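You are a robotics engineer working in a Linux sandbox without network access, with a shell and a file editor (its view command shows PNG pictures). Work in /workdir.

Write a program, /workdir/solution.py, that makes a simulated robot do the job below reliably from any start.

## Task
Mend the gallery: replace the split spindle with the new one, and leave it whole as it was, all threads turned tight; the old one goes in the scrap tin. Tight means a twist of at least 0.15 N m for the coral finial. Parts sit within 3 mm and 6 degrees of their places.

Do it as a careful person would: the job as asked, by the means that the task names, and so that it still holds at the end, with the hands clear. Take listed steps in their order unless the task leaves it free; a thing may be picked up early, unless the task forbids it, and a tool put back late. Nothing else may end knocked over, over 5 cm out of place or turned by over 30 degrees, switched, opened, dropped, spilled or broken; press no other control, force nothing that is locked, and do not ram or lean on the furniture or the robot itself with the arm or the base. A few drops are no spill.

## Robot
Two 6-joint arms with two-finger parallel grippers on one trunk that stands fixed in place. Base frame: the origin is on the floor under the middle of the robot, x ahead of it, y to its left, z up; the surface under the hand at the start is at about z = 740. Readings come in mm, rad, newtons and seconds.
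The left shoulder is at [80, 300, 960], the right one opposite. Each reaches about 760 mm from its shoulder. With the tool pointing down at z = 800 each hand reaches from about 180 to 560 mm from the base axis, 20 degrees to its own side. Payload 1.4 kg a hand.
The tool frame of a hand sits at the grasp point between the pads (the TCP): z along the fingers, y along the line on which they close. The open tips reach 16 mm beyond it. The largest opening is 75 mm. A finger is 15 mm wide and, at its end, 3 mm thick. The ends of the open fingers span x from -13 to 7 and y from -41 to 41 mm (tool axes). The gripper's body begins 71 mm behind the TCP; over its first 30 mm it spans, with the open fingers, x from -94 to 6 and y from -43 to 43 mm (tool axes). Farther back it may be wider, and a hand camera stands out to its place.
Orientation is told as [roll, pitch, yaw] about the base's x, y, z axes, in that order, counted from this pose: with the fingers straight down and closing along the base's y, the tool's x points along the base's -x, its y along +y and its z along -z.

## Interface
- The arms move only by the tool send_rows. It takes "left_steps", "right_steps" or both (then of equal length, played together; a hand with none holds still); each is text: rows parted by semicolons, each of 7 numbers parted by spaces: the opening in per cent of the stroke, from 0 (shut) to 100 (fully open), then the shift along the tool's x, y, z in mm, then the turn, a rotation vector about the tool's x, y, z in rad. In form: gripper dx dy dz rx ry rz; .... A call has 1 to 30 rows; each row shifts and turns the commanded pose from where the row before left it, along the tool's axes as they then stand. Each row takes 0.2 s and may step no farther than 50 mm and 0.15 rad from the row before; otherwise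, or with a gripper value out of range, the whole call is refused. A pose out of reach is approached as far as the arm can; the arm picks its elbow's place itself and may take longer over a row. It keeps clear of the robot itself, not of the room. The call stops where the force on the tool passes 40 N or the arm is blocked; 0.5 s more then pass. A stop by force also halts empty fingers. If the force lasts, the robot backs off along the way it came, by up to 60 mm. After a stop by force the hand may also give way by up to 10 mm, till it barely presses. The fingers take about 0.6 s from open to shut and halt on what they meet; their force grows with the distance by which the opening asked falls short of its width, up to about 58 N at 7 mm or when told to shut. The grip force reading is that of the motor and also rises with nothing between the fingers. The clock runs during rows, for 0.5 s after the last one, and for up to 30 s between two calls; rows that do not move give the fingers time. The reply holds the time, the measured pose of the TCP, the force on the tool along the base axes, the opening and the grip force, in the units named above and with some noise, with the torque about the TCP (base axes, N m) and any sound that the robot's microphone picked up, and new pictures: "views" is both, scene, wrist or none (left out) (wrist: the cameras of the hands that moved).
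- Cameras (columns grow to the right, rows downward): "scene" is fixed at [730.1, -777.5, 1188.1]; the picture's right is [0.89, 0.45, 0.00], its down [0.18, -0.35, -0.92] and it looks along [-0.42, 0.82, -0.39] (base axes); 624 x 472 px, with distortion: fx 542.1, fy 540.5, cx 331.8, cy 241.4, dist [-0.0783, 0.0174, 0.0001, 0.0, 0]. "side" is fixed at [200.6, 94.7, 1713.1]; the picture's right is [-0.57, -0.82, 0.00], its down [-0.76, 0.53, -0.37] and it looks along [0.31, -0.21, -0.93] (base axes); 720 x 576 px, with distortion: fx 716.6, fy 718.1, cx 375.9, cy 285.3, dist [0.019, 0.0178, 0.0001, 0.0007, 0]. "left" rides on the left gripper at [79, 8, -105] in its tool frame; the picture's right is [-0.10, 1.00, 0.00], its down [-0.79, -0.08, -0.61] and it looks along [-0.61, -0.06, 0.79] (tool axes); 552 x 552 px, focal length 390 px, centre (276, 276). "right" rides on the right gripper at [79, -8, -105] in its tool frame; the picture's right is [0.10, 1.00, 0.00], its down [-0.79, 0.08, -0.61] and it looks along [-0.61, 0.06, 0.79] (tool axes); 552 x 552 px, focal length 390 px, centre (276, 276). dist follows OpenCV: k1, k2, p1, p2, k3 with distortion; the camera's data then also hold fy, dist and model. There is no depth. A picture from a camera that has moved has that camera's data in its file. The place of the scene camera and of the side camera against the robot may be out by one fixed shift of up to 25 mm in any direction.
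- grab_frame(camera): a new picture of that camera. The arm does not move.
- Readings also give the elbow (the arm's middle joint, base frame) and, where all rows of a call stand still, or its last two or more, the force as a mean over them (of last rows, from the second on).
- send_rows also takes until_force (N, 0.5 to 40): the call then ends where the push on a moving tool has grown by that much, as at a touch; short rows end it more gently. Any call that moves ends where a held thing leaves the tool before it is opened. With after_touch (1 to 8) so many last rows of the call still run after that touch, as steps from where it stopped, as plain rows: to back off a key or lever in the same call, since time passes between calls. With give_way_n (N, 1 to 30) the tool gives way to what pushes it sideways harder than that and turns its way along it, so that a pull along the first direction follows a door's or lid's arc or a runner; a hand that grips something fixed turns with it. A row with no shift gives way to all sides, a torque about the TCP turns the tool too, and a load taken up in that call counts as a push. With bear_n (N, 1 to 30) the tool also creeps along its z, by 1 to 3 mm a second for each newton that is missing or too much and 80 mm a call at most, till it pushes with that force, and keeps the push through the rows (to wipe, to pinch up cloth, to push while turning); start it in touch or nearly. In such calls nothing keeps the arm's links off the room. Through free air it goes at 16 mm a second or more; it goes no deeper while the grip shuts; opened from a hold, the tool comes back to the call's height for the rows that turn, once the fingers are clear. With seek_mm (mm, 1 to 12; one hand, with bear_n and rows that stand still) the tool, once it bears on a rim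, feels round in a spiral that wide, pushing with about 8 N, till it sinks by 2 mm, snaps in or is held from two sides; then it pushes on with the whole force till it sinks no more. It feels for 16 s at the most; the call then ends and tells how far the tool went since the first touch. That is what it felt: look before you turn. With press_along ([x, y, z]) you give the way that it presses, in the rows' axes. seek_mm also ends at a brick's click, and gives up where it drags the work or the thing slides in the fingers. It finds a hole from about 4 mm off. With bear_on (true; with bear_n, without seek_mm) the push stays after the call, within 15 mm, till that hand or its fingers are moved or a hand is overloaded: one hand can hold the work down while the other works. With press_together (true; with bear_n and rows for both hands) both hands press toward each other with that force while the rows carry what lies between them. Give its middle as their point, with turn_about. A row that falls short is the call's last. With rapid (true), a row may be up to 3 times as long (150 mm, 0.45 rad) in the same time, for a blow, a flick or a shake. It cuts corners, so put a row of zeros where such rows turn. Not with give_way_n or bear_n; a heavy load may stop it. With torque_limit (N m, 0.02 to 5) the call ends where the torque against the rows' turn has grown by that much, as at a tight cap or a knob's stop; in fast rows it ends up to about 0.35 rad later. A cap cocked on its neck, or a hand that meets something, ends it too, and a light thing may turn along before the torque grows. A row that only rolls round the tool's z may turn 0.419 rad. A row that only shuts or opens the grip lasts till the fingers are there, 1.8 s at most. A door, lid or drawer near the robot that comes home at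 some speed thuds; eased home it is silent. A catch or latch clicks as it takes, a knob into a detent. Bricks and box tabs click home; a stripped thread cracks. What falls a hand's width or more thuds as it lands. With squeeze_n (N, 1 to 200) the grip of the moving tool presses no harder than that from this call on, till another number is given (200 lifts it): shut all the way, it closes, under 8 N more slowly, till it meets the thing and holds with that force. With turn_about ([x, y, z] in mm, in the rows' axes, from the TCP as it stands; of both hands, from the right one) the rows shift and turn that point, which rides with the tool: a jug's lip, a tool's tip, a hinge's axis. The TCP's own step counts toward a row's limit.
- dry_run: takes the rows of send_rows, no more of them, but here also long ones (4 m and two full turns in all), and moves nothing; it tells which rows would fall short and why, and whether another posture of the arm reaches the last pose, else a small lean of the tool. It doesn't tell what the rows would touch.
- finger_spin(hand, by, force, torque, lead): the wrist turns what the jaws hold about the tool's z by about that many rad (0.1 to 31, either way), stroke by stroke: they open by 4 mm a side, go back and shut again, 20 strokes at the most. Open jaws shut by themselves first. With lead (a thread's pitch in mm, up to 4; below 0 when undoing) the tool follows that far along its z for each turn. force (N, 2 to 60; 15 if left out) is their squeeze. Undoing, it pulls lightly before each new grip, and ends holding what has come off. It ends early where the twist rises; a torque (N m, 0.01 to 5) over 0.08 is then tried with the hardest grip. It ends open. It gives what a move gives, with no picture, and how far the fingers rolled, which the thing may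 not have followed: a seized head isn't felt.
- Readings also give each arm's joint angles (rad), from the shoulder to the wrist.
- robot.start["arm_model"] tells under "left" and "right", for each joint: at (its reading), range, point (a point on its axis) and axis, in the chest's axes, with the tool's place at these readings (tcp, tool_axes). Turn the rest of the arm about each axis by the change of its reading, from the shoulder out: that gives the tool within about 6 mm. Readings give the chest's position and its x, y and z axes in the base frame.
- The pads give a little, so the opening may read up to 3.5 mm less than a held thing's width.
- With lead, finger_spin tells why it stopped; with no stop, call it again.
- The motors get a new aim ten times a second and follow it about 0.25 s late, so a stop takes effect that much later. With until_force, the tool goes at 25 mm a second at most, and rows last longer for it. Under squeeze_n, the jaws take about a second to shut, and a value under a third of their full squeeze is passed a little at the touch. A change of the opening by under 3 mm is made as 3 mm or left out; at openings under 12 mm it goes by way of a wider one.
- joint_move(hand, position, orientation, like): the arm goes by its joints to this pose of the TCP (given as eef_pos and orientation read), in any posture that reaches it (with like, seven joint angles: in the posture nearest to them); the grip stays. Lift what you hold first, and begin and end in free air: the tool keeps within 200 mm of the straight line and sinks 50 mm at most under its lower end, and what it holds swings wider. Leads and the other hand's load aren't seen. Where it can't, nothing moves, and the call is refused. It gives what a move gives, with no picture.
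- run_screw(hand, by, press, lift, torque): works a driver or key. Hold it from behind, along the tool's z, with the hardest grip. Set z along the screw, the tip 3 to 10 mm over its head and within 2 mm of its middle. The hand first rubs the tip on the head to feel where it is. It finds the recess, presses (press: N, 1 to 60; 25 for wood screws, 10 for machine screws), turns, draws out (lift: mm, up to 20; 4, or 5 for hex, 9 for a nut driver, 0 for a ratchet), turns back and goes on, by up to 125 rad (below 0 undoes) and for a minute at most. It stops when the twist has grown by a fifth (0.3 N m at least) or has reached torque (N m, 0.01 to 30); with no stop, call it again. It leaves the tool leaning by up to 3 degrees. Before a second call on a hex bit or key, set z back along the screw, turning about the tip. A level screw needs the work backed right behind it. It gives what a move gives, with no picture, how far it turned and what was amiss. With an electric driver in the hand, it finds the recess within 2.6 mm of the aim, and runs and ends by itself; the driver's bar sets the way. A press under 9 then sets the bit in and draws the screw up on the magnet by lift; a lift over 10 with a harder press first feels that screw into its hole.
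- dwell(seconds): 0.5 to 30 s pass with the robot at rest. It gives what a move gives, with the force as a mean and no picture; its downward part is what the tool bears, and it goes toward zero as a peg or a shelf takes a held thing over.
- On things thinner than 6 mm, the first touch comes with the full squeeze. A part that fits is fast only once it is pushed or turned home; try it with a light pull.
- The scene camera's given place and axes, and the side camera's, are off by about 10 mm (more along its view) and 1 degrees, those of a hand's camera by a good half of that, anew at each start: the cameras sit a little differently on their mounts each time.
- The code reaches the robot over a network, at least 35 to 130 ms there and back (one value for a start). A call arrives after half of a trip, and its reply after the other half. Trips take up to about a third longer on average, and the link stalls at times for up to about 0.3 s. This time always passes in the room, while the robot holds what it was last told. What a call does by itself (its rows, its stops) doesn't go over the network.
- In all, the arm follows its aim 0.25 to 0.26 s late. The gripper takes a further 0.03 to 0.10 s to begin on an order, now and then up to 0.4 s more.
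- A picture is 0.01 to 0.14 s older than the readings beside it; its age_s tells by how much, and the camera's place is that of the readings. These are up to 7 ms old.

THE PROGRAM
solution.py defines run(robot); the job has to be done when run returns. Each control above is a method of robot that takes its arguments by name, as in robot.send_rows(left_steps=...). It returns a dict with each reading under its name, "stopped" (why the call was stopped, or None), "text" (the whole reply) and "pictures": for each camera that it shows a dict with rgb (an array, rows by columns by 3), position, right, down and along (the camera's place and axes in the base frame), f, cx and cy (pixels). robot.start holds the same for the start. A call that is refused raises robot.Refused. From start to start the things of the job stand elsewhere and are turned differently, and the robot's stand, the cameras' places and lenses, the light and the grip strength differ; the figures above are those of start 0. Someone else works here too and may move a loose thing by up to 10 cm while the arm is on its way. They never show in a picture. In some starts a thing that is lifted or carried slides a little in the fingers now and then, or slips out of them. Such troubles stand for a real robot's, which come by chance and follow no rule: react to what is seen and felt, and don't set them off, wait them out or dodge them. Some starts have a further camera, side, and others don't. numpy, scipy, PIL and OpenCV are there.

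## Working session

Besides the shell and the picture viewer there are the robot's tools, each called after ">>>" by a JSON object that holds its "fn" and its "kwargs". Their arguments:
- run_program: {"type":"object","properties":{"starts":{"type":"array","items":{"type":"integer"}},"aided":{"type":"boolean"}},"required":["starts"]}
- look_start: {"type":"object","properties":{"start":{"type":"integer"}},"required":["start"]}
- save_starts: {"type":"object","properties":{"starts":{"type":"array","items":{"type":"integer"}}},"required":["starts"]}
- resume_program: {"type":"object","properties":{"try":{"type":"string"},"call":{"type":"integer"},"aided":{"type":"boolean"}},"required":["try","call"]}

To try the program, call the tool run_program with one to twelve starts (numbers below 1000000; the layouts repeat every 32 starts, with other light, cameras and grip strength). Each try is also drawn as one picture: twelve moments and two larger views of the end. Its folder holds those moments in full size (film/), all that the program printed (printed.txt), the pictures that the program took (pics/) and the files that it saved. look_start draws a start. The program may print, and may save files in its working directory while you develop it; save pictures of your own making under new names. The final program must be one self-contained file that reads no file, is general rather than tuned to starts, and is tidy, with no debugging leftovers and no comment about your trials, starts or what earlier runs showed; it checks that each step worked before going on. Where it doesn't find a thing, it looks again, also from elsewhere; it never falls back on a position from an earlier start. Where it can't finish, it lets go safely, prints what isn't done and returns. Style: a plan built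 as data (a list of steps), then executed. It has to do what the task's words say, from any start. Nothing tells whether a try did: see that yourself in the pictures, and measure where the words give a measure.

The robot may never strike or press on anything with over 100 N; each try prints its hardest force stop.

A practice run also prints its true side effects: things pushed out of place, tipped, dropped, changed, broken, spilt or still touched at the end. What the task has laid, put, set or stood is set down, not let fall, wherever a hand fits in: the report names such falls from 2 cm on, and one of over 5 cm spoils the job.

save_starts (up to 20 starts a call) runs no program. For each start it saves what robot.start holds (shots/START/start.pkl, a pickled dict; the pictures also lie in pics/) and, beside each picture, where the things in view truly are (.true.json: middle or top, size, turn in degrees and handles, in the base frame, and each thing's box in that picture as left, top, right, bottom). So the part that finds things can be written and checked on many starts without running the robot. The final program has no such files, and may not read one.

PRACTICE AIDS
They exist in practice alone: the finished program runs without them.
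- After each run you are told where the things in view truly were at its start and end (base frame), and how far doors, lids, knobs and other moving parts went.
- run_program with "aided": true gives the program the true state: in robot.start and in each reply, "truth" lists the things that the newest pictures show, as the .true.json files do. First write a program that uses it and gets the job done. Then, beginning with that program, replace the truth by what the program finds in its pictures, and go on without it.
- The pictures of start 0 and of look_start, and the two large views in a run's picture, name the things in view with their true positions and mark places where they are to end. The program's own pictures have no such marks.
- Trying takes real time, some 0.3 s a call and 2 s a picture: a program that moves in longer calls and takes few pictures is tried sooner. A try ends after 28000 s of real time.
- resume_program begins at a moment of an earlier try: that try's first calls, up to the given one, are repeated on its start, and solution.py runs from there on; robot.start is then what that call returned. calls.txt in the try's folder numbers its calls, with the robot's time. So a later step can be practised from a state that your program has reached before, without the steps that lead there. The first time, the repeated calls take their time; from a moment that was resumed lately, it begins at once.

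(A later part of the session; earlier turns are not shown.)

```bash
cd /workdir && cat src/a_geometry.py src/b_things.py
```

```text
"""Replace the split spindle of the dresser gallery and put the gallery together again.

Lengths are in mm. Poses are 4x4 matrices in the gallery frame: its origin lies on the work
board under the middle spindle, x runs along the rail to the right, y away from the robot, z up.
Each arm learns where it truly is in that frame by fitting the outlines of the things to the
pictures of its hand camera.
"""
from dataclasses import dataclass

import cv2
import numpy as np
from numpy.linalg import inv, norm
from scipy.spatial import ConvexHull
from scipy.spatial.transform import Rotation


class Trouble(Exception):
    """A step has not worked."""


# ---------------------------------------------------------------- poses

SAME = np.eye(4)
DOWN = np.diag([-1.0, 1.0, -1.0, 1.0])


def twist(x):
    """The poses for shifts and rotation vectors, six numbers each."""
    x = np.array(x, float)
    pose = np.tile(SAME, x.shape[:-1] + (1, 1))
    turns = Rotation.from_rotvec(x[..., 3:].reshape(-1, 3)).as_matrix()
    pose[..., :3, :3] = turns.reshape(x.shape[:-1] + (3, 3))
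    pose[..., :3, 3] = x[..., :3]
    return pose


def untwist(pose):
    turns = Rotation.from_matrix(pose[..., :3, :3].reshape(-1, 3, 3)).as_rotvec()
    return np.concatenate([pose[..., :3, 3], turns.reshape(pose.shape[:-2] + (3,))], -1)


def shift(x=0, y=0, z=0):
    return twist(np.stack(np.broadcast_arrays(x, y, z, 0, 0, 0), -1))


def turn(x=0, y=0, z=0):
    """A turn by a rotation vector in degrees."""
    return twist(np.radians(np.stack(np.broadcast_arrays(0, 0, 0, x, y, z), -1)))


def carry(pose, points):
    """The points, given in the pose's own frame, as they lie in the outer frame."""
    points = np.asarray(points, float)
    offset = pose[..., :3, 3] if points.ndim == 1 else pose[..., None, :3, 3]
    return points @ np.swapaxes(pose[..., :3, :3], -1, -2) + offset


def unit(v):
    return v / np.maximum(norm(v, axis=-1, keepdims=True), 1e-9)


def spread(mm, degrees):
    """The covariance of a pose with these standard deviations."""
    return np.diag(np.r_[np.ones(3) * mm, np.ones(3) * np.radians(degrees)] ** 2)


def lean(pose):
    """The angle between the pose's z and the vertical, in degrees."""
    return np.degrees(np.arccos(np.clip(pose[..., 2, 2], -1, 1)))


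# ---------------------------------------------------------------- solids
# outline() gives rows of: point, tangent, outward direction, and 1 for a crease between two faces.
# hit() gives how far each ray runs before it meets the solid, gap() how far points lie outside it.

class Hull:
    """A convex solid."""

    def __init__(self, corners, paint):
        self.paint = paint
        corners = np.array(corners, float)
        hull = ConvexHull(corners)
        normals = hull.equations[:, :3]
        self.planes = np.unique(hull.equations.round(6), axis=0)
        self.low, self.high = corners.min(0), corners.max(0)
        self.edges = [(*corners[np.delete(hull.simplices[i], k)], normals[i], normals[j])
                      for i, near in enumerate(hull.neighbors) for k, j in enumerate(near)
                      if i < j and normals[i] @ normals[j] < 0.9999]

    def outline(self, eye, pitch):
        rows = [np.zeros((0, 10))]
        for a, b, n, m in self.edges:
            f, g = n @ unit(eye - a), m @ unit(eye - a)
            crease = min(f, g) > 0
            if max(f, g) <= 0 or crease and (n @ m > 0.3 or min(f, g) < 0.1):
                continue
            count = max(1, int(norm(b - a) / pitch / (2 if norm(b - a) > 100 else 1)))
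            outward = n + m if crease else n * abs(g) + m * abs(f)
            rows.append(np.c_[a + np.outer((np.arange(count) + 0.5) / count, b - a),
                              np.tile(np.r_[unit(b - a), unit(outward), crease], (count, 1))])
        return np.vstack(rows)

    def hit(self, eye, rays):
        slope = rays @ self.planes[:, :3].T
        t = -(self.planes @ np.r_[eye, 1]) / np.where(abs(slope) < 1e-9, 1e-9, slope)
        near = np.where(slope <= -1e-9, t, -np.inf).max(1)
        far = np.where(slope > -1e-9, t, np.inf).min(1)
        return np.where((near < far) & (near > 0), near, np.inf)

    def gap(self, points):
        return (points @ self.planes[:, :3].T + self.planes[:, 3]).max(-1)


def box(xs, ys, zs, paint):
    return Hull([(x, y, z) for x in xs for y in ys for z in zs], paint)


class Lathe:
    """A solid turned about its z, from a profile of (radius, height) that runs upward."""

    def __init__(self, profile, paint):
        self.paint = paint
        self.profile = np.array([(0, profile[0][1]), *profile, (0, profile[-1][1])], float)
        along = unit(np.diff(self.profile, axis=0))
        self.normals = np.c_[along[:, 1], -along[:, 0]]
        radius = self.profile[:, 0].max()
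        self.low = np.array([-radius, -radius, profile[0][1]])
        self.high = np.array([radius, radius, profile[-1][1]])

    def outline(self, eye, pitch):
        away, bearing = np.hypot(*eye[:2]) + 1e-9, np.arctan2(eye[1], eye[0])

        def spun(section, angles):
            r, z = np.atleast_2d(section).T
            angles = angles + bearing
            return np.column_stack(np.broadcast_arrays(r * np.cos(angles), r * np.sin(angles), z))

        rows = [np.zeros((0, 10))]
        for a, b, n in zip(self.profile, self.profile[1:], self.normals):
            level, count = n @ (a - [0, eye[2]]), round(norm(b - a) / pitch)
            if count and abs(level) < abs(n[0]) * away:
                line = a + np.outer((np.arange(count) + 0.5) / count, b - a)
                for side in (1, -1):
                    angles = np.full(count, side * np.arccos(level / (n[0] * away)))
                    rows.append(np.c_[spun(line, angles), spun(unit(b - a), angles),
                                      spun(n, angles), np.zeros(count)])
        for a, n, m in zip(self.profile[1:], self.normals, self.normals[1:]):
            if n[0] * m[1] > n[1] * m[0]:
                count = max(8, int(2 * np.pi * a[0] / pitch))
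                angles = (np.arange(count) + 0.5) * 2 * np.pi / count
                ring, below, above = spun(a, angles), spun(n, angles), spun(m, angles)
                f, g = ((eye - ring) * below).sum(1), ((eye - ring) * above).sum(1)
                outward = unit(below * abs(g)[:, None] + above * abs(f)[:, None])
                rows.append(np.c_[ring, spun([1, 0], angles + np.pi / 2), outward,
                                  np.zeros(count)][f * g < 0])
        return np.vstack(rows)

    def hit(self, eye, rays):
        starts, ends = self.profile[:-1], self.profile[1:]
        low, high = np.minimum(starts, ends).T - 0.01, np.maximum(starts, ends).T + 0.01
        nr, nz = self.normals.T
        u, w = (self.normals * starts).sum(1) - nz * eye[2], -np.outer(rays[:, 2], nz)
        dd = (rays[:, :2] ** 2).sum(1, keepdims=True)
        de, ee = rays[:, :2] @ eye[:2, None], eye[:2] @ eye[:2]
        a, b, c = nr ** 2 * dd - w * w, nr ** 2 * de - u * w, nr ** 2 * ee - u * u
        a = np.where(abs(a) < 1e-12, 1e-12, a)
        square = b * b - a * c
        t = (np.multiply.outer([1, -1], np.sqrt(np.maximum(square, 0))) - b) / a
        r, z = np.sqrt(np.maximum(dd * t * t + 2 * de * t + ee, 0)), eye[2] + t * rays[:, 2:]
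        met = (square > -1e-6) & (t > 0) & (r > low[0]) & (r < high[0]) & (z > low[1]) & (z < high[1])
        return np.where(met, t, np.inf).min((0, 2))

    def gap(self, points):
        r, z = norm(points[:, :2], axis=1), points[:, 2]
        radius = np.interp(z, self.profile[1:-1, 1], self.profile[1:-1, 0])
        return np.maximum(r - radius, np.maximum(self.low[2] - z, z - self.high[2]))


def moved(pose, shapes):
    """Shapes are pairs of a solid and its pose."""
    return [(solid, pose @ own) for solid, own in shapes]


def cast(shapes, rays):
    """For rays from the origin: how far they run, and the index of the shape that they meet."""
    depth, which = np.full(len(rays), np.inf), np.full(len(rays), -1)
    for index, (solid, pose) in enumerate(shapes):
        middle, radius = carry(pose, (solid.low + solid.high) / 2), norm(solid.high - solid.low) / 2
        near = np.flatnonzero(middle @ middle - np.maximum(rays @ middle, 0) ** 2 < radius ** 2 + 1)
        if len(near):
            t = solid.hit(inv(pose)[:3, 3], rays[near] @ pose[:3, :3])
            first = t < depth[near]
            depth[near[first]], which[near[first]] = t[first], index
    return depth, which


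def clearance(shapes, poses, balls, enough=30.0):
    """For each pose: how far its balls (x, y, z, radius) stay from the shapes."""
    points = carry(poses, balls[:, :3])
    gaps = np.full(points.shape[:-1], np.inf)
    for solid, pose in shapes:
        reach = abs(pose[:3, :3]) @ (solid.high - solid.low) / 2 + enough + balls[:, 3:]
        near = (abs(points - carry(pose, (solid.low + solid.high) / 2)) < reach).all(-1)
        if near.any():
            gaps[near] = np.minimum(gaps[near], solid.gap(carry(inv(pose), points[near])))
    return np.minimum((gaps - balls[:, 3]).min(-1), enough)


# ---------------------------------------------------------------- the things of the job

BOARD_HEIGHT = 752
BASE_TOP, POST_TOP, STUD_TOP = 40, 100, 140
POSTS, SOCKETS = (-140, 140), (-90, -45, 0, 45, 90)
RACK_HOLES = [(220, -20), (265, -20), (310, -20), (355, -20), (220, 40), (265, 40), (310, 40)]

POST = Lathe([(11, 0), (11, 12), (7, 16), (10.4, 30), (7, 44), (11, 48), (11, 60)], 'teal')
STUD = Lathe([(3, POST_TOP), (3, STUD_TOP - 1.5), (1.7, STUD_TOP)], 'steel')
TURNING = [(3, 0), (4, 1.5), (4, 10), (7.5, 10), (7.5, 16), (5.2, 19), (8, 34), (8, 46),
           (5.2, 60.7), (7.5, 63.8), (7.5, 70), (4, 70), (4, 78.5), (3, 80)]


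@dataclass(eq=False)
class Kind:
    solid: object
    grip_height: float = 0.0    # of the pads over the part's foot; 0: pinched with the very tips
    entry: float = STUD_TOP     # the height at which the foot meets the stud or the socket
    holes: tuple = ()           # along x, as they show on top

    @property
    def round(self):
        return isinstance(self.solid, Lathe)

    @property
    def width(self):
        return 2 * self.solid.high[1]


FINIAL = Kind(Lathe([(8, 0), (8, 2.5), (6.5, 6), (7.9, 13.4), (12.4, 17), (12.4, 26), (4, 34)], 'coral'), 21.5)
COLLAR = Kind(Lathe([(11.7, 0), (11.7, 4.1), (7.8, 7)], 'brass'))
CAP = Kind(Hull([(x * (159.8 - inset), y * (13.9 - inset), z) for x in (1, -1) for y in (1, -1)
                 for inset, z in ((1.4, 0), (0, 1.4), (0, 7.5), (1.4, 8.9))], 'oak'), 7.0, holes=POSTS)
RAIL = Kind(box((-156, 156), (-11, 11), (0, 14), 'teal'), 13.5, holes=POSTS)
SPINDLE = Kind(Lathe(TURNING, 'cream'), 42.0, BASE_TOP)
SPLIT_SPINDLE = Kind(Lathe(TURNING, 'brown'), 42.0, BASE_TOP)
TIN = Kind(box((-65, 65), (-55, 55), (0, 25), 'steel'))
TIN_FLOOR = 4


def hole(radius):
    return Lathe([(radius, 0), (radius, 0.05)], 'dark')


LANDMARKS = ([(box((-160, 160), (-95, 25), (20, BASE_TOP), 'teal'), SAME),
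              (box((-429.6, 429.6), (-234.5, 104.4), (-12, -0.2), 'wood'), SAME),
              (box((200, 375), (-40, 60), (0, 14), 'wood'), SAME)]
             + [(POST, shift(x, 0, BASE_TOP)) for x in POSTS]
             + [(hole(4.25), shift(x, y, 14)) for x, y in RACK_HOLES])
FITTINGS = ([(box((-148.5, 148.5), (-86, 16), (0, 20), 'oak'), SAME)]
            + [(STUD, shift(x)) for x in POSTS]
            + [(box((-5, 5), (-221, -125), (0, 8), 'wood'), shift(x)) for x in (-100, 100)]
            + [(box((-7, 7), (-7, 7), (0, 12), 'wood'), shift(x, y))
               for x in (230, 300) for y in (-105, -175)])
SURROUNDS = [(box((-900, 900), (-300, 600), (-200, -12), 'none'), SAME),
             (Hull([(x, y, z) for x in (-300, 300) for y, z in ((120, -12), (180, 270), (400, -12))],
                   'none'), SAME)]
ROBOT_TRUNK = box((-150, 170), (-440, 440), (780, 855), 'none')

# The hand, in the tool frame. A finger's sections are (z, x of its far edge, thickness).
FINGER = [(15.8, -4.2, 2.8), (9.5, -10.8, 3.1), (-9.35, -25, 6.9), (-35, -40, 17), (-70, -60, 31)]
FINGER_EDGE = 6.5
FINGER_PIECES = {
    side: [Hull([(x, side * y, z) for z, far, thick in sections
                 for x, y in ((FINGER_EDGE, 0), (FINGER_EDGE, thick), (far, 0), (far, 2))], 'hand')
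           for sections in (FINGER[:3], FINGER[2:4], FINGER[3:])] for side in (1, -1)}
PALM = box((-94, 10), (-70, 70), (-130, -50), 'hand')
PAD = (-1, 0, 6)
STROKE = 75


def finger_shapes(opening, pieces=3):
    return [(piece, shift(y=side * opening / 2))
            for side in (1, -1) for piece in FINGER_PIECES[side][:pieces]]


def finger_balls(opening):
    depth, far, thick = np.array(FINGER[::-1]).T
    return np.array([(x, side * (opening / 2 + y), z, 0)
                     for z in (15.8, 9.5, 0, -9, -22, -35, -50) for side in (1, -1)
                     for x in np.linspace(FINGER_EDGE, np.interp(z, depth, far), 2 if z > 5 else 3)
                     for y in (0, np.interp(z, depth, thick))])


HAND_BALLS = np.array([(x, y, -63, 15) for x in (-4, -30, -56, -82) for y in (-48, -24, 0, 24, 48)]
                      + [(-44, 0, -100, 38), (-44, 0, -166, 75)]
                      + [(15, 0, -108, 14), (45, 0, -108, 16), (84, 0, -111, 26)], float)
```

```bash
cd /workdir && cat src/c_vision.py
```

```text
# ---------------------------------------------------------------- seeing

# For each paint, the middle and the width of log(red / green) and log(blue / green).
PAINTS = {
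    'teal': ((-0.65, 0.05), (0.28, 0.17)), 'wood': ((0.16, -0.31), (0.1, 0.15)),
    'oak': ((0.38, -0.55), (0.13, 0.22)), 'coral': ((0.56, -0.3), (0.17, 0.17)),
    'brass': ((0.25, -0.8), (0.15, 0.35)), 'cream': ((0.03, -0.17), (0.09, 0.1)),
    'brown': ((0.3, -0.45), (0.15, 0.2)), 'steel': ((0, 0), (0.1, 0.12)),
    'dark': ((0.2, -0.3), (0.5, 0.5)), 'hand': ((0.02, -0.03), (0.2, 0.2)),
}
DARKER_THAN = {'dark': 110, 'hand': 130}


def sample(image, xy):
    grid = xy.reshape(-1, xy.shape[-2], 2).astype(np.float32)
    values = cv2.remap(image, grid, None, cv2.INTER_LINEAR, borderMode=cv2.BORDER_REPLICATE)
    return values.reshape(xy.shape[:-1] + image.shape[2:])


class Fit:
    """A pose in the camera's frame, and how well the picture's edges bear it out."""

    def __init__(self, pose, offset=None, weight=None, matched=()):
        self.pose, self.offset, self.weight = pose, offset, weight
        self.count = len(matched)
        self.share = np.sum(matched) / (self.count + 2)


class View:
    """A picture of a hand camera. Its poses and points are in the camera's frame."""

    def __init__(self, picture):
        self.rgb, self.focal = picture['rgb'], picture['f']
        self.centre = np.array([picture['cx'], picture['cy']]) - 0.5
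        smooth = cv2.GaussianBlur(self.rgb.astype(np.float32), (0, 0), 0.6)
        self.image = smooth @ np.float32([[0.3, 0.59, 0.11], [0.6, -0.6, 0], [-0.3, -0.3, 0.6]]).T
        logs = np.log(cv2.GaussianBlur(smooth, (0, 0), 0.8) + 6)
        self.hue = logs[..., [0, 2]] - logs[..., 1:2]
        gx, gy = cv2.Sobel(self.image, -1, 1, 0) / 8, cv2.Sobel(self.image, -1, 0, 1) / 8
        xx, yy, xy = (gx * gx).sum(2), (gy * gy).sum(2), (gx * gy).sum(2)
        self.maps = {('edge', 0): np.dstack([xx - yy, 2 * xy]) / (xx + yy + 30)[..., None]}

    def map(self, name, blur=0):
        """How much each pixel looks like a paint; for 'edge', the doubled direction of edges."""
        if (name, blur) not in self.maps:
            if blur:
                found = cv2.GaussianBlur(self.map(name), (0, 0), blur)
            else:
                middle, width = np.float32(PAINTS[name])
                found = 1 / (1 + ((((self.hue - middle) / width) ** 2).sum(2) / 2) ** 2)
                if name in DARKER_THAN:
                    found *= np.clip((DARKER_THAN[name] - self.image[..., 0]) / 50, 0, 1)
            self.maps[name, blur] = found
        return self.maps[name, blur]

    def pixels(self, points):
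        return points[..., :2] / np.maximum(points[..., 2:], 1e-3) * self.focal + self.centre

    def rays(self, xy):
        return unit(np.c_[(xy - self.centre) / self.focal, np.ones(len(xy))])

    def shows(self, points):
        return (points[..., 2] > 20) & (abs(self.pixels(points) - self.centre) < self.centre - 5).all(-1)

    def outline(self, shapes, pose, others, pitch=3):
        """Points on the outline of the shapes that neither they nor the others hide."""
        rows, owner = [], []
        for index, (solid, own) in enumerate(shapes):
            eye = inv(pose @ own)[:3, 3]
            away = max(norm(eye - (solid.low + solid.high) / 2), 100)
            found = solid.outline(eye, pitch * away / self.focal)
            rows.append(np.c_[carry(own, found[:, :3]), found[:, 3:6] @ own[:3, :3].T,
                              found[:, 6:9] @ own[:3, :3].T, found[:, 9]])
            owner += [index] * len(found)
        rows = np.vstack(rows)
        shown = self.shows(carry(pose, rows[:, :3]))
        rows, owner = rows[shown], np.array(owner, int)[shown]
        points, away = rows[:, :3], norm(carry(pose, rows[:, :3]), axis=1)
        xy = self.pixels(carry(pose, points))
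        along = unit(self.pixels(carry(pose, points + 0.1 * rows[:, 3:6])) - xy)
        outward = self.pixels(carry(pose, points + 0.1 * rows[:, 6:9])) - xy
        normal = np.c_[along[:, 1], -along[:, 0]]
        normal[(outward * normal).sum(1) < 0] *= -1
        everything = moved(pose, shapes) + others
        inner_depth, inner = cast(everything, self.rays(xy - 1.5 * normal))
        outer_depth, outer = cast(everything, self.rays(xy + 3 * normal))
        paints = np.array([solid.paint for solid, _ in everything] + ['none'])
        seen = (inner == owner) & (inner_depth > away * 0.96 - 4) & (outer_depth > away * 0.94)
        seen &= (outer != owner) | (rows[:, 9] > 0) | (outer_depth > away + 8)
        seen &= (paints[owner] != 'hand') | (paints[outer] != 'hand')
        return points[seen], normal[seen], paints[owner[seen]], paints[outer[seen]]

    def flow(self, frame, points):
        """How the pixels of points, given in the frame, move with a twist of that frame."""
        seen = carry(frame, points)
        slope = np.zeros((len(seen), 2, 3))
        slope[:, 0, 0] = slope[:, 1, 1] = self.focal / seen[:, 2]
        slope[:, :, 2] = -self.focal * seen[:, :2] / seen[:, 2:] ** 2
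        slope = slope @ frame[:3, :3]
        return np.concatenate([slope, np.cross(points[:, None, :], slope)], 2)

    def search(self, shapes, frame, cov, others):
        """The twist of the frame that lays the outline on edges and paints, coarse to fine."""
        random = np.random.default_rng(0)
        outline = self.outline(shapes, frame, others)
        if len(outline[0]) < 8:
            return np.zeros(6)
        some = random.permutation(len(outline[0]))[:300]
        points, normal, paint, behind = (column[some] for column in outline)
        root = np.linalg.cholesky(cov)
        flow = (self.flow(frame, points) @ root).reshape(-1, 2, 6)
        doubled = np.c_[normal[:, 0] ** 2 - normal[:, 1] ** 2, 2 * normal.prod(1)]
        power, modes = np.linalg.eigh(np.einsum('nij,nik->jk', flow, flow) / len(flow))
        reach = np.sqrt(np.maximum(power, 1e-9))
        best, step, tries = np.zeros((1, 6)), np.full(6, 1.2), 1500
        for blur in (8, 4, 4, 2, 2, 1, 1):
            if blur > max(1, reach.max() / 2):
                continue
            offspring = best[random.integers(len(best), size=tries)]
            best = np.vstack([best, offspring + random.normal(size=(tries, 6)) * step @ modes.T])
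            xy = (best @ flow.reshape(-1, 6).T).reshape(len(best), -1, 2)
            xy = np.float32(xy + self.pixels(carry(frame, points)))
            score = (sample(self.map('edge', blur), xy) * np.float32(doubled)).sum(2) * blur ** 0.5
            for name in set(paint):
                own, painted = paint == name, self.map(name, blur / 2)
                across = np.float32(normal[own] * (1.5 + blur / 2))
                score[:, own] += sample(painted, xy[:, own] - across)
                score[:, own] -= sample(painted, xy[:, own] + across) * (behind[own] != name)
            best = best[np.argsort(0.004 * (best ** 2).sum(1) - score.mean(1))[:25]]
            step, tries = np.minimum(0.7, blur / 2 / reach), 600
        return root @ best[0]

    def nearest_edges(self, xy, normal, reach):
        """Where the picture has an edge along each normal, and how clear it is (0 to 1)."""
        steps = np.arange(-reach - 1, reach + 1.01, 0.5)
        lines = xy[:, None] + normal[:, None] * steps[:, None]
        along = np.c_[normal[:, 1], -normal[:, 0]][:, None]
        section = sum(sample(self.image, lines + side * along) for side in (-1, 0, 1)) / 3
        slope = norm(section[:, 2:] - section[:, :-2], axis=2)
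        slope = cv2.GaussianBlur(slope, (5, 1), 1.0, borderType=cv2.BORDER_REPLICATE)
        a, b, c, steps = slope[:, :-2], slope[:, 1:-1], slope[:, 2:], steps[2:-2]
        peaks = np.where((b > a) & (b >= c), b * np.exp(-1.5 * (steps / reach) ** 2), 0)
        best = np.arange(len(xy)), peaks.argmax(1)
        a, b, c, found = a[best], b[best], c[best], peaks[best] > 0
        offset = steps[best[1]] + found * 0.25 * (a - c) / np.minimum(a - 2 * b + c, -1e-6)
        return xy + normal * offset[:, None], found * b * b / (b * b + 25)

    def fit(self, shapes, frame, cov, others, pitch=3, breadth=1.0):
        """Fit shapes that ride on a frame whose pose is known to within the covariance."""
        prior, offset = inv(cov), self.search(shapes, frame, cov * breadth ** 2, others)
        for reach, slack in ((4, 2.0), (3, 1.2), (2.5, 0.8)):
            pose = frame @ twist(offset)
            if reach >= 3:
                points, normal, _, _ = self.outline(shapes, pose, others, pitch)
            if len(points) < 8:
                return Fit(frame)
            edges, clear = self.nearest_edges(self.pixels(carry(pose, points)), normal, reach)
            for _ in range(4):
                placed = carry(twist(offset), points)
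                miss = ((edges - self.pixels(carry(frame, placed))) * normal).sum(1)
                slope = np.einsum('ni,nij->nj', normal, self.flow(frame, placed))
                trust = clear / (1 + (miss / slack) ** 2) ** 2
                weight = slope.T * trust @ slope
                offset = offset + np.linalg.solve(weight + prior, slope.T @ (trust * miss) - prior @ offset)
        return Fit(frame @ twist(offset), offset, weight, (abs(miss) < 1) & (clear > 0.3))
```

```bash
cd /workdir && cat src/d_arm.py
```

```text
# ---------------------------------------------------------------- the arms

class Part:
    """A loose thing: where it belongs, and where it was last known to be."""

    def __init__(self, name, kind, home):
        self.name, self.kind, self.home, self.pose = name, kind, home, home
        self.shapes = [(kind.solid, SAME)] + [(hole(3.3), shift(x, 0, kind.solid.high[2])) for x in kind.holes]
        self.held = False

    @property
    def seated(self):
        return self.pose is self.home and not self.held


class Scene:
    def __init__(self):
        self.parts = {}

    def add(self, name, kind, home):
        self.parts[name] = Part(name, kind, home)

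    def shapes(self, wanted):
        return [shape for part in self.parts.values() if not part.held and wanted(part)
                for shape in moved(part.pose, part.shapes)]

    def everything(self, but=None):
        return LANDMARKS + FITTINGS + self.shapes(lambda part: part is not but)


class Chain:
    """An arm's six joints as the robot describes them."""
    MOVING = [0, 1, 3, 4, 5, 6]

    def __init__(self, start, side):
        model, chest = start['arm_model'][side], np.array(start['chest position'])
        self.rest, self.limits, points, axes = (
            np.array(model[key])[self.MOVING] for key in ('at', 'range', 'point', 'axis'))
        self.points, self.axes = points + chest, unit(axes)
        self.screws = np.zeros((6, 4, 4))
        self.screws[:, :3, :3] = np.cross(np.eye(3), self.axes[:, None])
        self.screws[:, :3, 3] = np.cross(self.points, self.axes)
        self.tool = twist(np.r_[model['tcp'] + chest,
                                Rotation.from_matrix(np.transpose(model['tool_axes'])).as_rotvec()])
        upper_arm, forearm = unit(np.diff(points[1:4], axis=0))
        self.limits[2, 0] = self.rest[2] - np.arccos(upper_arm @ forearm) + 0.2

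    def links(self, joints):
        angles = (joints - self.rest)[..., None, None]
        turns = SAME + np.sin(angles) * self.screws + (1 - np.cos(angles)) * (self.screws @ self.screws)
        links = [turns[..., 0, :, :]]
        for index in range(1, 6):
            links.append(links[-1] @ turns[..., index, :, :])
        return np.stack(links, -3)

    def forward(self, joints):
        return self.links(joints)[..., -1, :, :] @ self.tool

    def inverse(self, goals, near=None):
        """The joints for these poses, and by how much they miss them."""
        joints = np.tile(self.rest if near is None else near, goals.shape[:-2] + (1,))
        if near is None:
            bearing = goals[..., :2, 3] - self.points[0, :2]
            joints[..., 0], joints[..., 5] = np.arctan2(bearing[..., 1], bearing[..., 0]), 0
        for _ in range(30):
            links = self.links(joints)
            pose = links[..., -1, :, :] @ self.tool
            miss = np.concatenate([(goals - pose)[..., :3, 3], 200 * untwist(goals @ inv(pose))[..., 3:]], -1)
            if abs(miss).max() < 0.02:
                break
            axes = (links[..., :3, :3] @ self.axes[..., None])[..., 0]
            points = (links[..., :3, :3] @ self.points[..., None])[..., 0] + links[..., :3, 3]
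            slope = np.concatenate([np.cross(axes, pose[..., None, :3, 3] - points), 200 * axes], -1)
            step = np.linalg.solve(slope @ np.swapaxes(slope, -1, -2) + 25 * np.eye(6),
                                   slope @ miss[..., None])[..., 0]
            step /= np.maximum(1, abs(step).max(-1, keepdims=True) / 0.4)
            joints = np.clip(joints + step, *self.limits.T)
        return joints, norm(miss, axis=-1)


# How far the true arm may differ from its readings: the pose of its base, the zeros of its joints,
# their play, which changes as the arm moves, and the pose of the fingers on the wrist.
BASE, ZEROS, PLAY, WRIST = (slice(first, first + 6) for first in range(0, 24, 6))
DOUBT = np.r_[25, 25, 6, np.radians([0.7, 0.7, 7]), np.radians([0.5, 0.6, 0.6, 4, 3, 3]),
              np.radians([0.1, 0.1, 0.15, 0.25, 0.25, 0.2]), 1, 1, 1, np.radians([0.6, 0.6, 0.6])]
FRICTION_LAG = np.radians(0.25)
SHIVER = np.radians([0.5 * (1 - row / 10) * (-1) ** row for row in range(11)])[:, None] * [1, 1, -1, 1, 1, 1]


class Arm:
    def __init__(self, robot, side, scene):
        self.robot, self.side, self.scene = robot, side, scene
        self.chain = Chain(robot.start, side)
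        self.base, self.errors, self.cov = SAME, np.zeros(24), np.diag(DOUBT ** 2)
        self.opening, self.part, self.hold = STROKE, None, None
        self.take_readings(robot.start)
        self.start_afresh()
        self.looked_from = self.joints
        self.mount = self.find_fingers(robot.start['pictures'][side])

    # ------------------------------------------------------------ readings and true poses

    def read(self, name):
        return np.array(self.reply[f'{self.side}_{name}'])

    def take_readings(self, reply):
        self.reply = reply
        turned = Rotation.from_euler('xyz', self.read('orientation')).as_rotvec()
        self.joints, _ = self.chain.inverse(twist(np.r_[self.read('eef_pos'), turned]) @ DOWN,
                                            self.read('joint angles')[Chain.MOVING])

    def start_afresh(self):
        """Take the place where the arm stands as the one that it is told."""
        self.aim, self.told = self.joints, self.chain.forward(self.joints)
        self.lead, self.rows = np.zeros(6), []

    def pose_at(self, joints, errors=None):
        errors = self.errors if errors is None else errors
        read = self.chain.forward(joints + errors[..., ZEROS] + errors[..., PLAY])
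        return twist(errors[..., BASE]) @ self.base @ read @ twist(errors[..., WRIST])

    @property
    def pose(self):
        return self.pose_at(self.joints)

    @property
    def load(self):
        """The pose of the held part."""
        return self.pose @ self.hold

    @property
    def shoulder(self):
        return carry(self.base, self.chain.points[0])

    def take_up(self, part, pose):
        self.part, self.hold, part.held = part, inv(self.pose) @ pose, True

    def put_down(self, pose):
        self.part.pose, self.part.held, self.part = pose, False, None

    def joints_for(self, poses, near=None):
        """The joints for these true poses, and how far they stay from their limits (below 0: no way)."""
        true, miss = self.chain.inverse(
            inv(twist(self.errors[BASE]) @ self.base) @ poses @ inv(twist(self.errors[WRIST])), near)
        joints = true - self.errors[ZEROS] - self.errors[PLAY]
        low, high = self.chain.limits.T
        margin = np.minimum(np.minimum(true, joints) - low, high - np.maximum(true, joints)).min(-1)
        return joints, np.where(miss < 0.5, margin, -1)

    # ------------------------------------------------------------ looking

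    def find_fingers(self, picture):
        """The tool frame as the hand's camera truly sees it."""
        axes = Rotation.from_matrix(np.c_[picture['right'], picture['down'], picture['along']])
        mount = inv(twist(np.r_[picture['position'], axes.as_rotvec()])) @ self.chain.forward(self.joints)
        view = View(picture)
        for breadth in (1.0, 0.3):
            fit = view.fit(moved(mount, finger_shapes(self.read('opening'), 2)), SAME,
                           spread((4, 4, 10), 0.6 * breadth), [(PALM, mount @ shift(z=2))], 1.2, breadth)
            mount = fit.pose @ mount
        return mount

    def hand_shapes(self):
        return moved(self.mount, finger_shapes(self.read('opening')) + [(PALM, SAME)])

    def picture(self):
        return View(self.robot.grab_frame(camera=self.side)['pictures'][self.side])

    def look(self, view=None, breadth=1.0):
        """Take a picture, and learn from the gallery in it where the hand truly is."""
        self.view = view or self.picture()
        keep = np.ones(24)
        keep[PLAY] = 0.9 * np.exp(-abs(self.joints - self.looked_from).sum())
        self.errors, self.looked_from = self.errors * keep, self.joints
        self.cov = self.cov * np.outer(keep, keep) + np.diag((1 - keep ** 2) * DOUBT ** 2)

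        back = inv(self.pose)
        slope = -untwist(back @ self.pose_at(self.joints, self.errors + 1e-4 * np.eye(24))).T / 1e-4
        floor = spread(0.25, 0.08)
        expected = slope @ self.cov @ slope.T + floor
        marks = LANDMARKS + self.scene.shapes(lambda part: part.seated)
        others = moved(self.mount @ back, FITTINGS + self.scene.shapes(lambda part: not part.seated))
        others += self.hand_shapes() + (moved(self.mount @ self.hold, self.part.shapes) if self.part else [])
        fit = self.view.fit(moved(back, marks), self.mount, 4 * expected, others, breadth=0.7 * breadth)
        self.sure = fit.share > 0.55 and fit.count > 30
        if self.sure:
            weight = fit.weight / 3 + 1e-4 * inv(expected)
            measured = np.linalg.solve(3 * weight, (fit.weight + inv(4 * expected)) @ fit.offset)
            gain = self.cov @ slope.T @ inv(expected + inv(weight))
            self.errors = self.errors + gain @ measured
            self.cov = self.cov - gain @ slope @ self.cov
        self.eye = (fit.pose if self.sure else self.mount) @ back
        return self.sure

    def sight(self, part, pose, cov, breadth=1.0):
        """Look for a part near a pose in the newest picture: the fit, with its pose in the gallery."""
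        others = moved(self.eye, self.scene.everything(but=part)) + self.hand_shapes()
        if self.part not in (None, part):
            others += moved(self.mount @ self.hold, self.part.shapes)
        fit = self.view.fit(part.shapes, self.eye @ pose, cov, others, 1.5, breadth)
        fit.pose = inv(self.eye) @ fit.pose
        return fit

    def look_at_load(self):
        """Measure in the newest picture how the held part sits in the fingers."""
        pad = shift(*PAD)
        fit = self.view.fit(moved(inv(pad) @ self.hold, self.part.shapes), self.mount @ pad,
                            spread((3, 0.5, 3), (1.5, 6, 1.5)),
                            self.hand_shapes() + moved(self.eye, self.scene.everything()), 1.5)
        if fit.share > 0.55:
            self.hold = pad @ twist(fit.offset) @ inv(pad) @ self.hold
        return fit.share > 0.55

    # ------------------------------------------------------------ moving: rows gather until go()

    def pause(self, rows=1):
        self.rows += [(self.aim + self.lead, self.opening)] * rows
        return self

    def grip(self, opening):
        self.opening = opening
        return self.pause()

    def follow(self, path, pace=40.0, swing=0.12):
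        """Along a path of joints, at most so many mm and rad a row, leading the friction."""
        path = np.vstack([self.aim, path])
        steps = untwist(inv(self.chain.forward(path[:-1])) @ self.chain.forward(path[1:]))
        times = np.r_[0, np.cumsum(np.maximum(norm(steps[:, :3], axis=1) / pace,
                                              norm(steps[:, 3:], axis=1) / swing) + 1e-6)]
        ticks = np.linspace(0, times[-1], int(np.ceil(times[-1])) + 1)[1:]
        for joints in np.transpose([np.interp(ticks, times, joint) for joint in path.T]):
            self.lead = np.clip(self.lead + 2 * (joints - self.aim), -FRICTION_LAG, FRICTION_LAG)
            self.aim = joints
            self.pause()
        return self

    def glide(self, *poses, **speed):
        """Through the poses in straight lines."""
        path = [self.aim]
        for here, there in zip((self.pose_at(self.aim), *poses), poses):
            line = here @ twist(np.linspace(0, 1, 7)[1:, None] * untwist(inv(here) @ there))
            path += list(self.joints_for(line, path[-1])[0])
        return self.follow(path, **speed)

    def shiver(self):
        """A dying shiver, which takes the joints through their friction to the aim."""
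        self.lead = np.zeros(6)
        self.rows += [(joints, self.opening) for joints in self.aim + SHIVER]
        return self

    def go(self, **options):
        """Send the gathered rows; tell whether all of them ran."""
        rows, self.rows = self.rows, []
        for first in range(0, len(rows), 30):
            joints, openings = map(np.array, zip(*rows[first:first + 30]))
            poses = self.chain.forward(joints)
            steps = untwist(inv(np.concatenate([[self.told], poses[:-1]])) @ poses)
            text = ';'.join(' '.join(f'{number:.6f}' for number in row)
                            for row in np.c_[openings * 100 / STROKE, steps])
            self.take_readings(self.robot.send_rows(**{f'{self.side}_steps': text}, **options))
            self.told = poses[-1]
            if self.reply['stopped']:
                self.start_afresh()
                return False
            if 'out of reach' in self.reply['text']:
                self.trim()
        return True

    def trim(self, gain=1.0):
        """Count the arm's offset from its command in, so that the next rows make up for it."""
        self.told = self.told @ twist(gain * untwist(inv(self.told) @ self.chain.forward(self.joints)))

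    def settle(self, pose, within=0.5):
        """Come to rest right at a pose."""
        self.glide(pose, pace=15)
        for gain in (1, 0.7, 0.5):
            self.shiver().go()
            self.trim(gain)
            if norm((self.pose - pose)[:3, 3]) < within:
                break

    def obstacles(self, but=None):
        return self.scene.everything(but) + SURROUNDS + [(ROBOT_TRUNK, twist(self.errors[BASE]) @ self.base)]

    def travel(self, pose=None, joints=None):
        """Go to a pose through free air, by the shortest of many ways that keeps clear."""
        goal = self.joints_for(pose)[0] if joints is None else joints
        balls = np.vstack([HAND_BALLS, finger_balls(self.read('opening'))] +
                          ([part_balls(self.part, self.hold)] if self.part else []))
        obstacles, ends = self.obstacles(), np.array([self.aim, goal])
        room = clearance(obstacles, self.pose_at(ends), balls)
        random = np.random.default_rng(0)
        ways = [ends] + [np.array([self.aim, *(np.linspace(*ends, 9)[stops] + raised), goal])
                         for size in np.linspace(0.05, 0.6, 40) for stops in ([4], [1, 7], [0, 8])
                         for raised in [size * (random.normal(size=6) * [0.2, 0.5, 0.5, 0.5, 0.1, 0.3] + [0, -1, 0, 0.6, 0, 0])]]
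        best = None
        for way in sorted(ways, key=lambda way: norm(np.diff(way, axis=0), axis=1).sum()):
            way[1:-1] = np.clip(way[1:-1], *(self.chain.limits + [0.1, -0.1]).T)
            path = np.vstack([np.linspace(a, b, int(abs(b - a).max() / 0.03) + 2) for a, b in zip(way, way[1:])])
            poses = self.pose_at(path)
            from_ends = norm(poses[:, None, :3, 3] - poses[[0, -1], :3, 3], axis=2)
            wanted = np.minimum(18, (room - 1 + from_ends / 6).min(1))
            lack = (wanted - clearance(obstacles, poses, balls)).max()
            if best is None or lack < best[0]:
                best = lack, path
            if lack <= 0:
                break
        if best[0] > 12 or not self.follow(best[1], pace=28 if self.part else 40).pause().go():
            raise Trouble(f'the {self.side} arm found no free way')


def part_balls(part, hold):
    """Balls that fill a held part, in the tool frame."""
    solid = part.kind.solid
    radius = np.median(solid.high - solid.low) / 2
    half = np.maximum((solid.high - solid.low) / 2 - radius, 0)
    line = (solid.low + solid.high) / 2 + np.linspace(-half, half, int(2 * half.max() / radius) + 2)
    return np.c_[carry(hold, line), np.full(len(line), radius)]
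```

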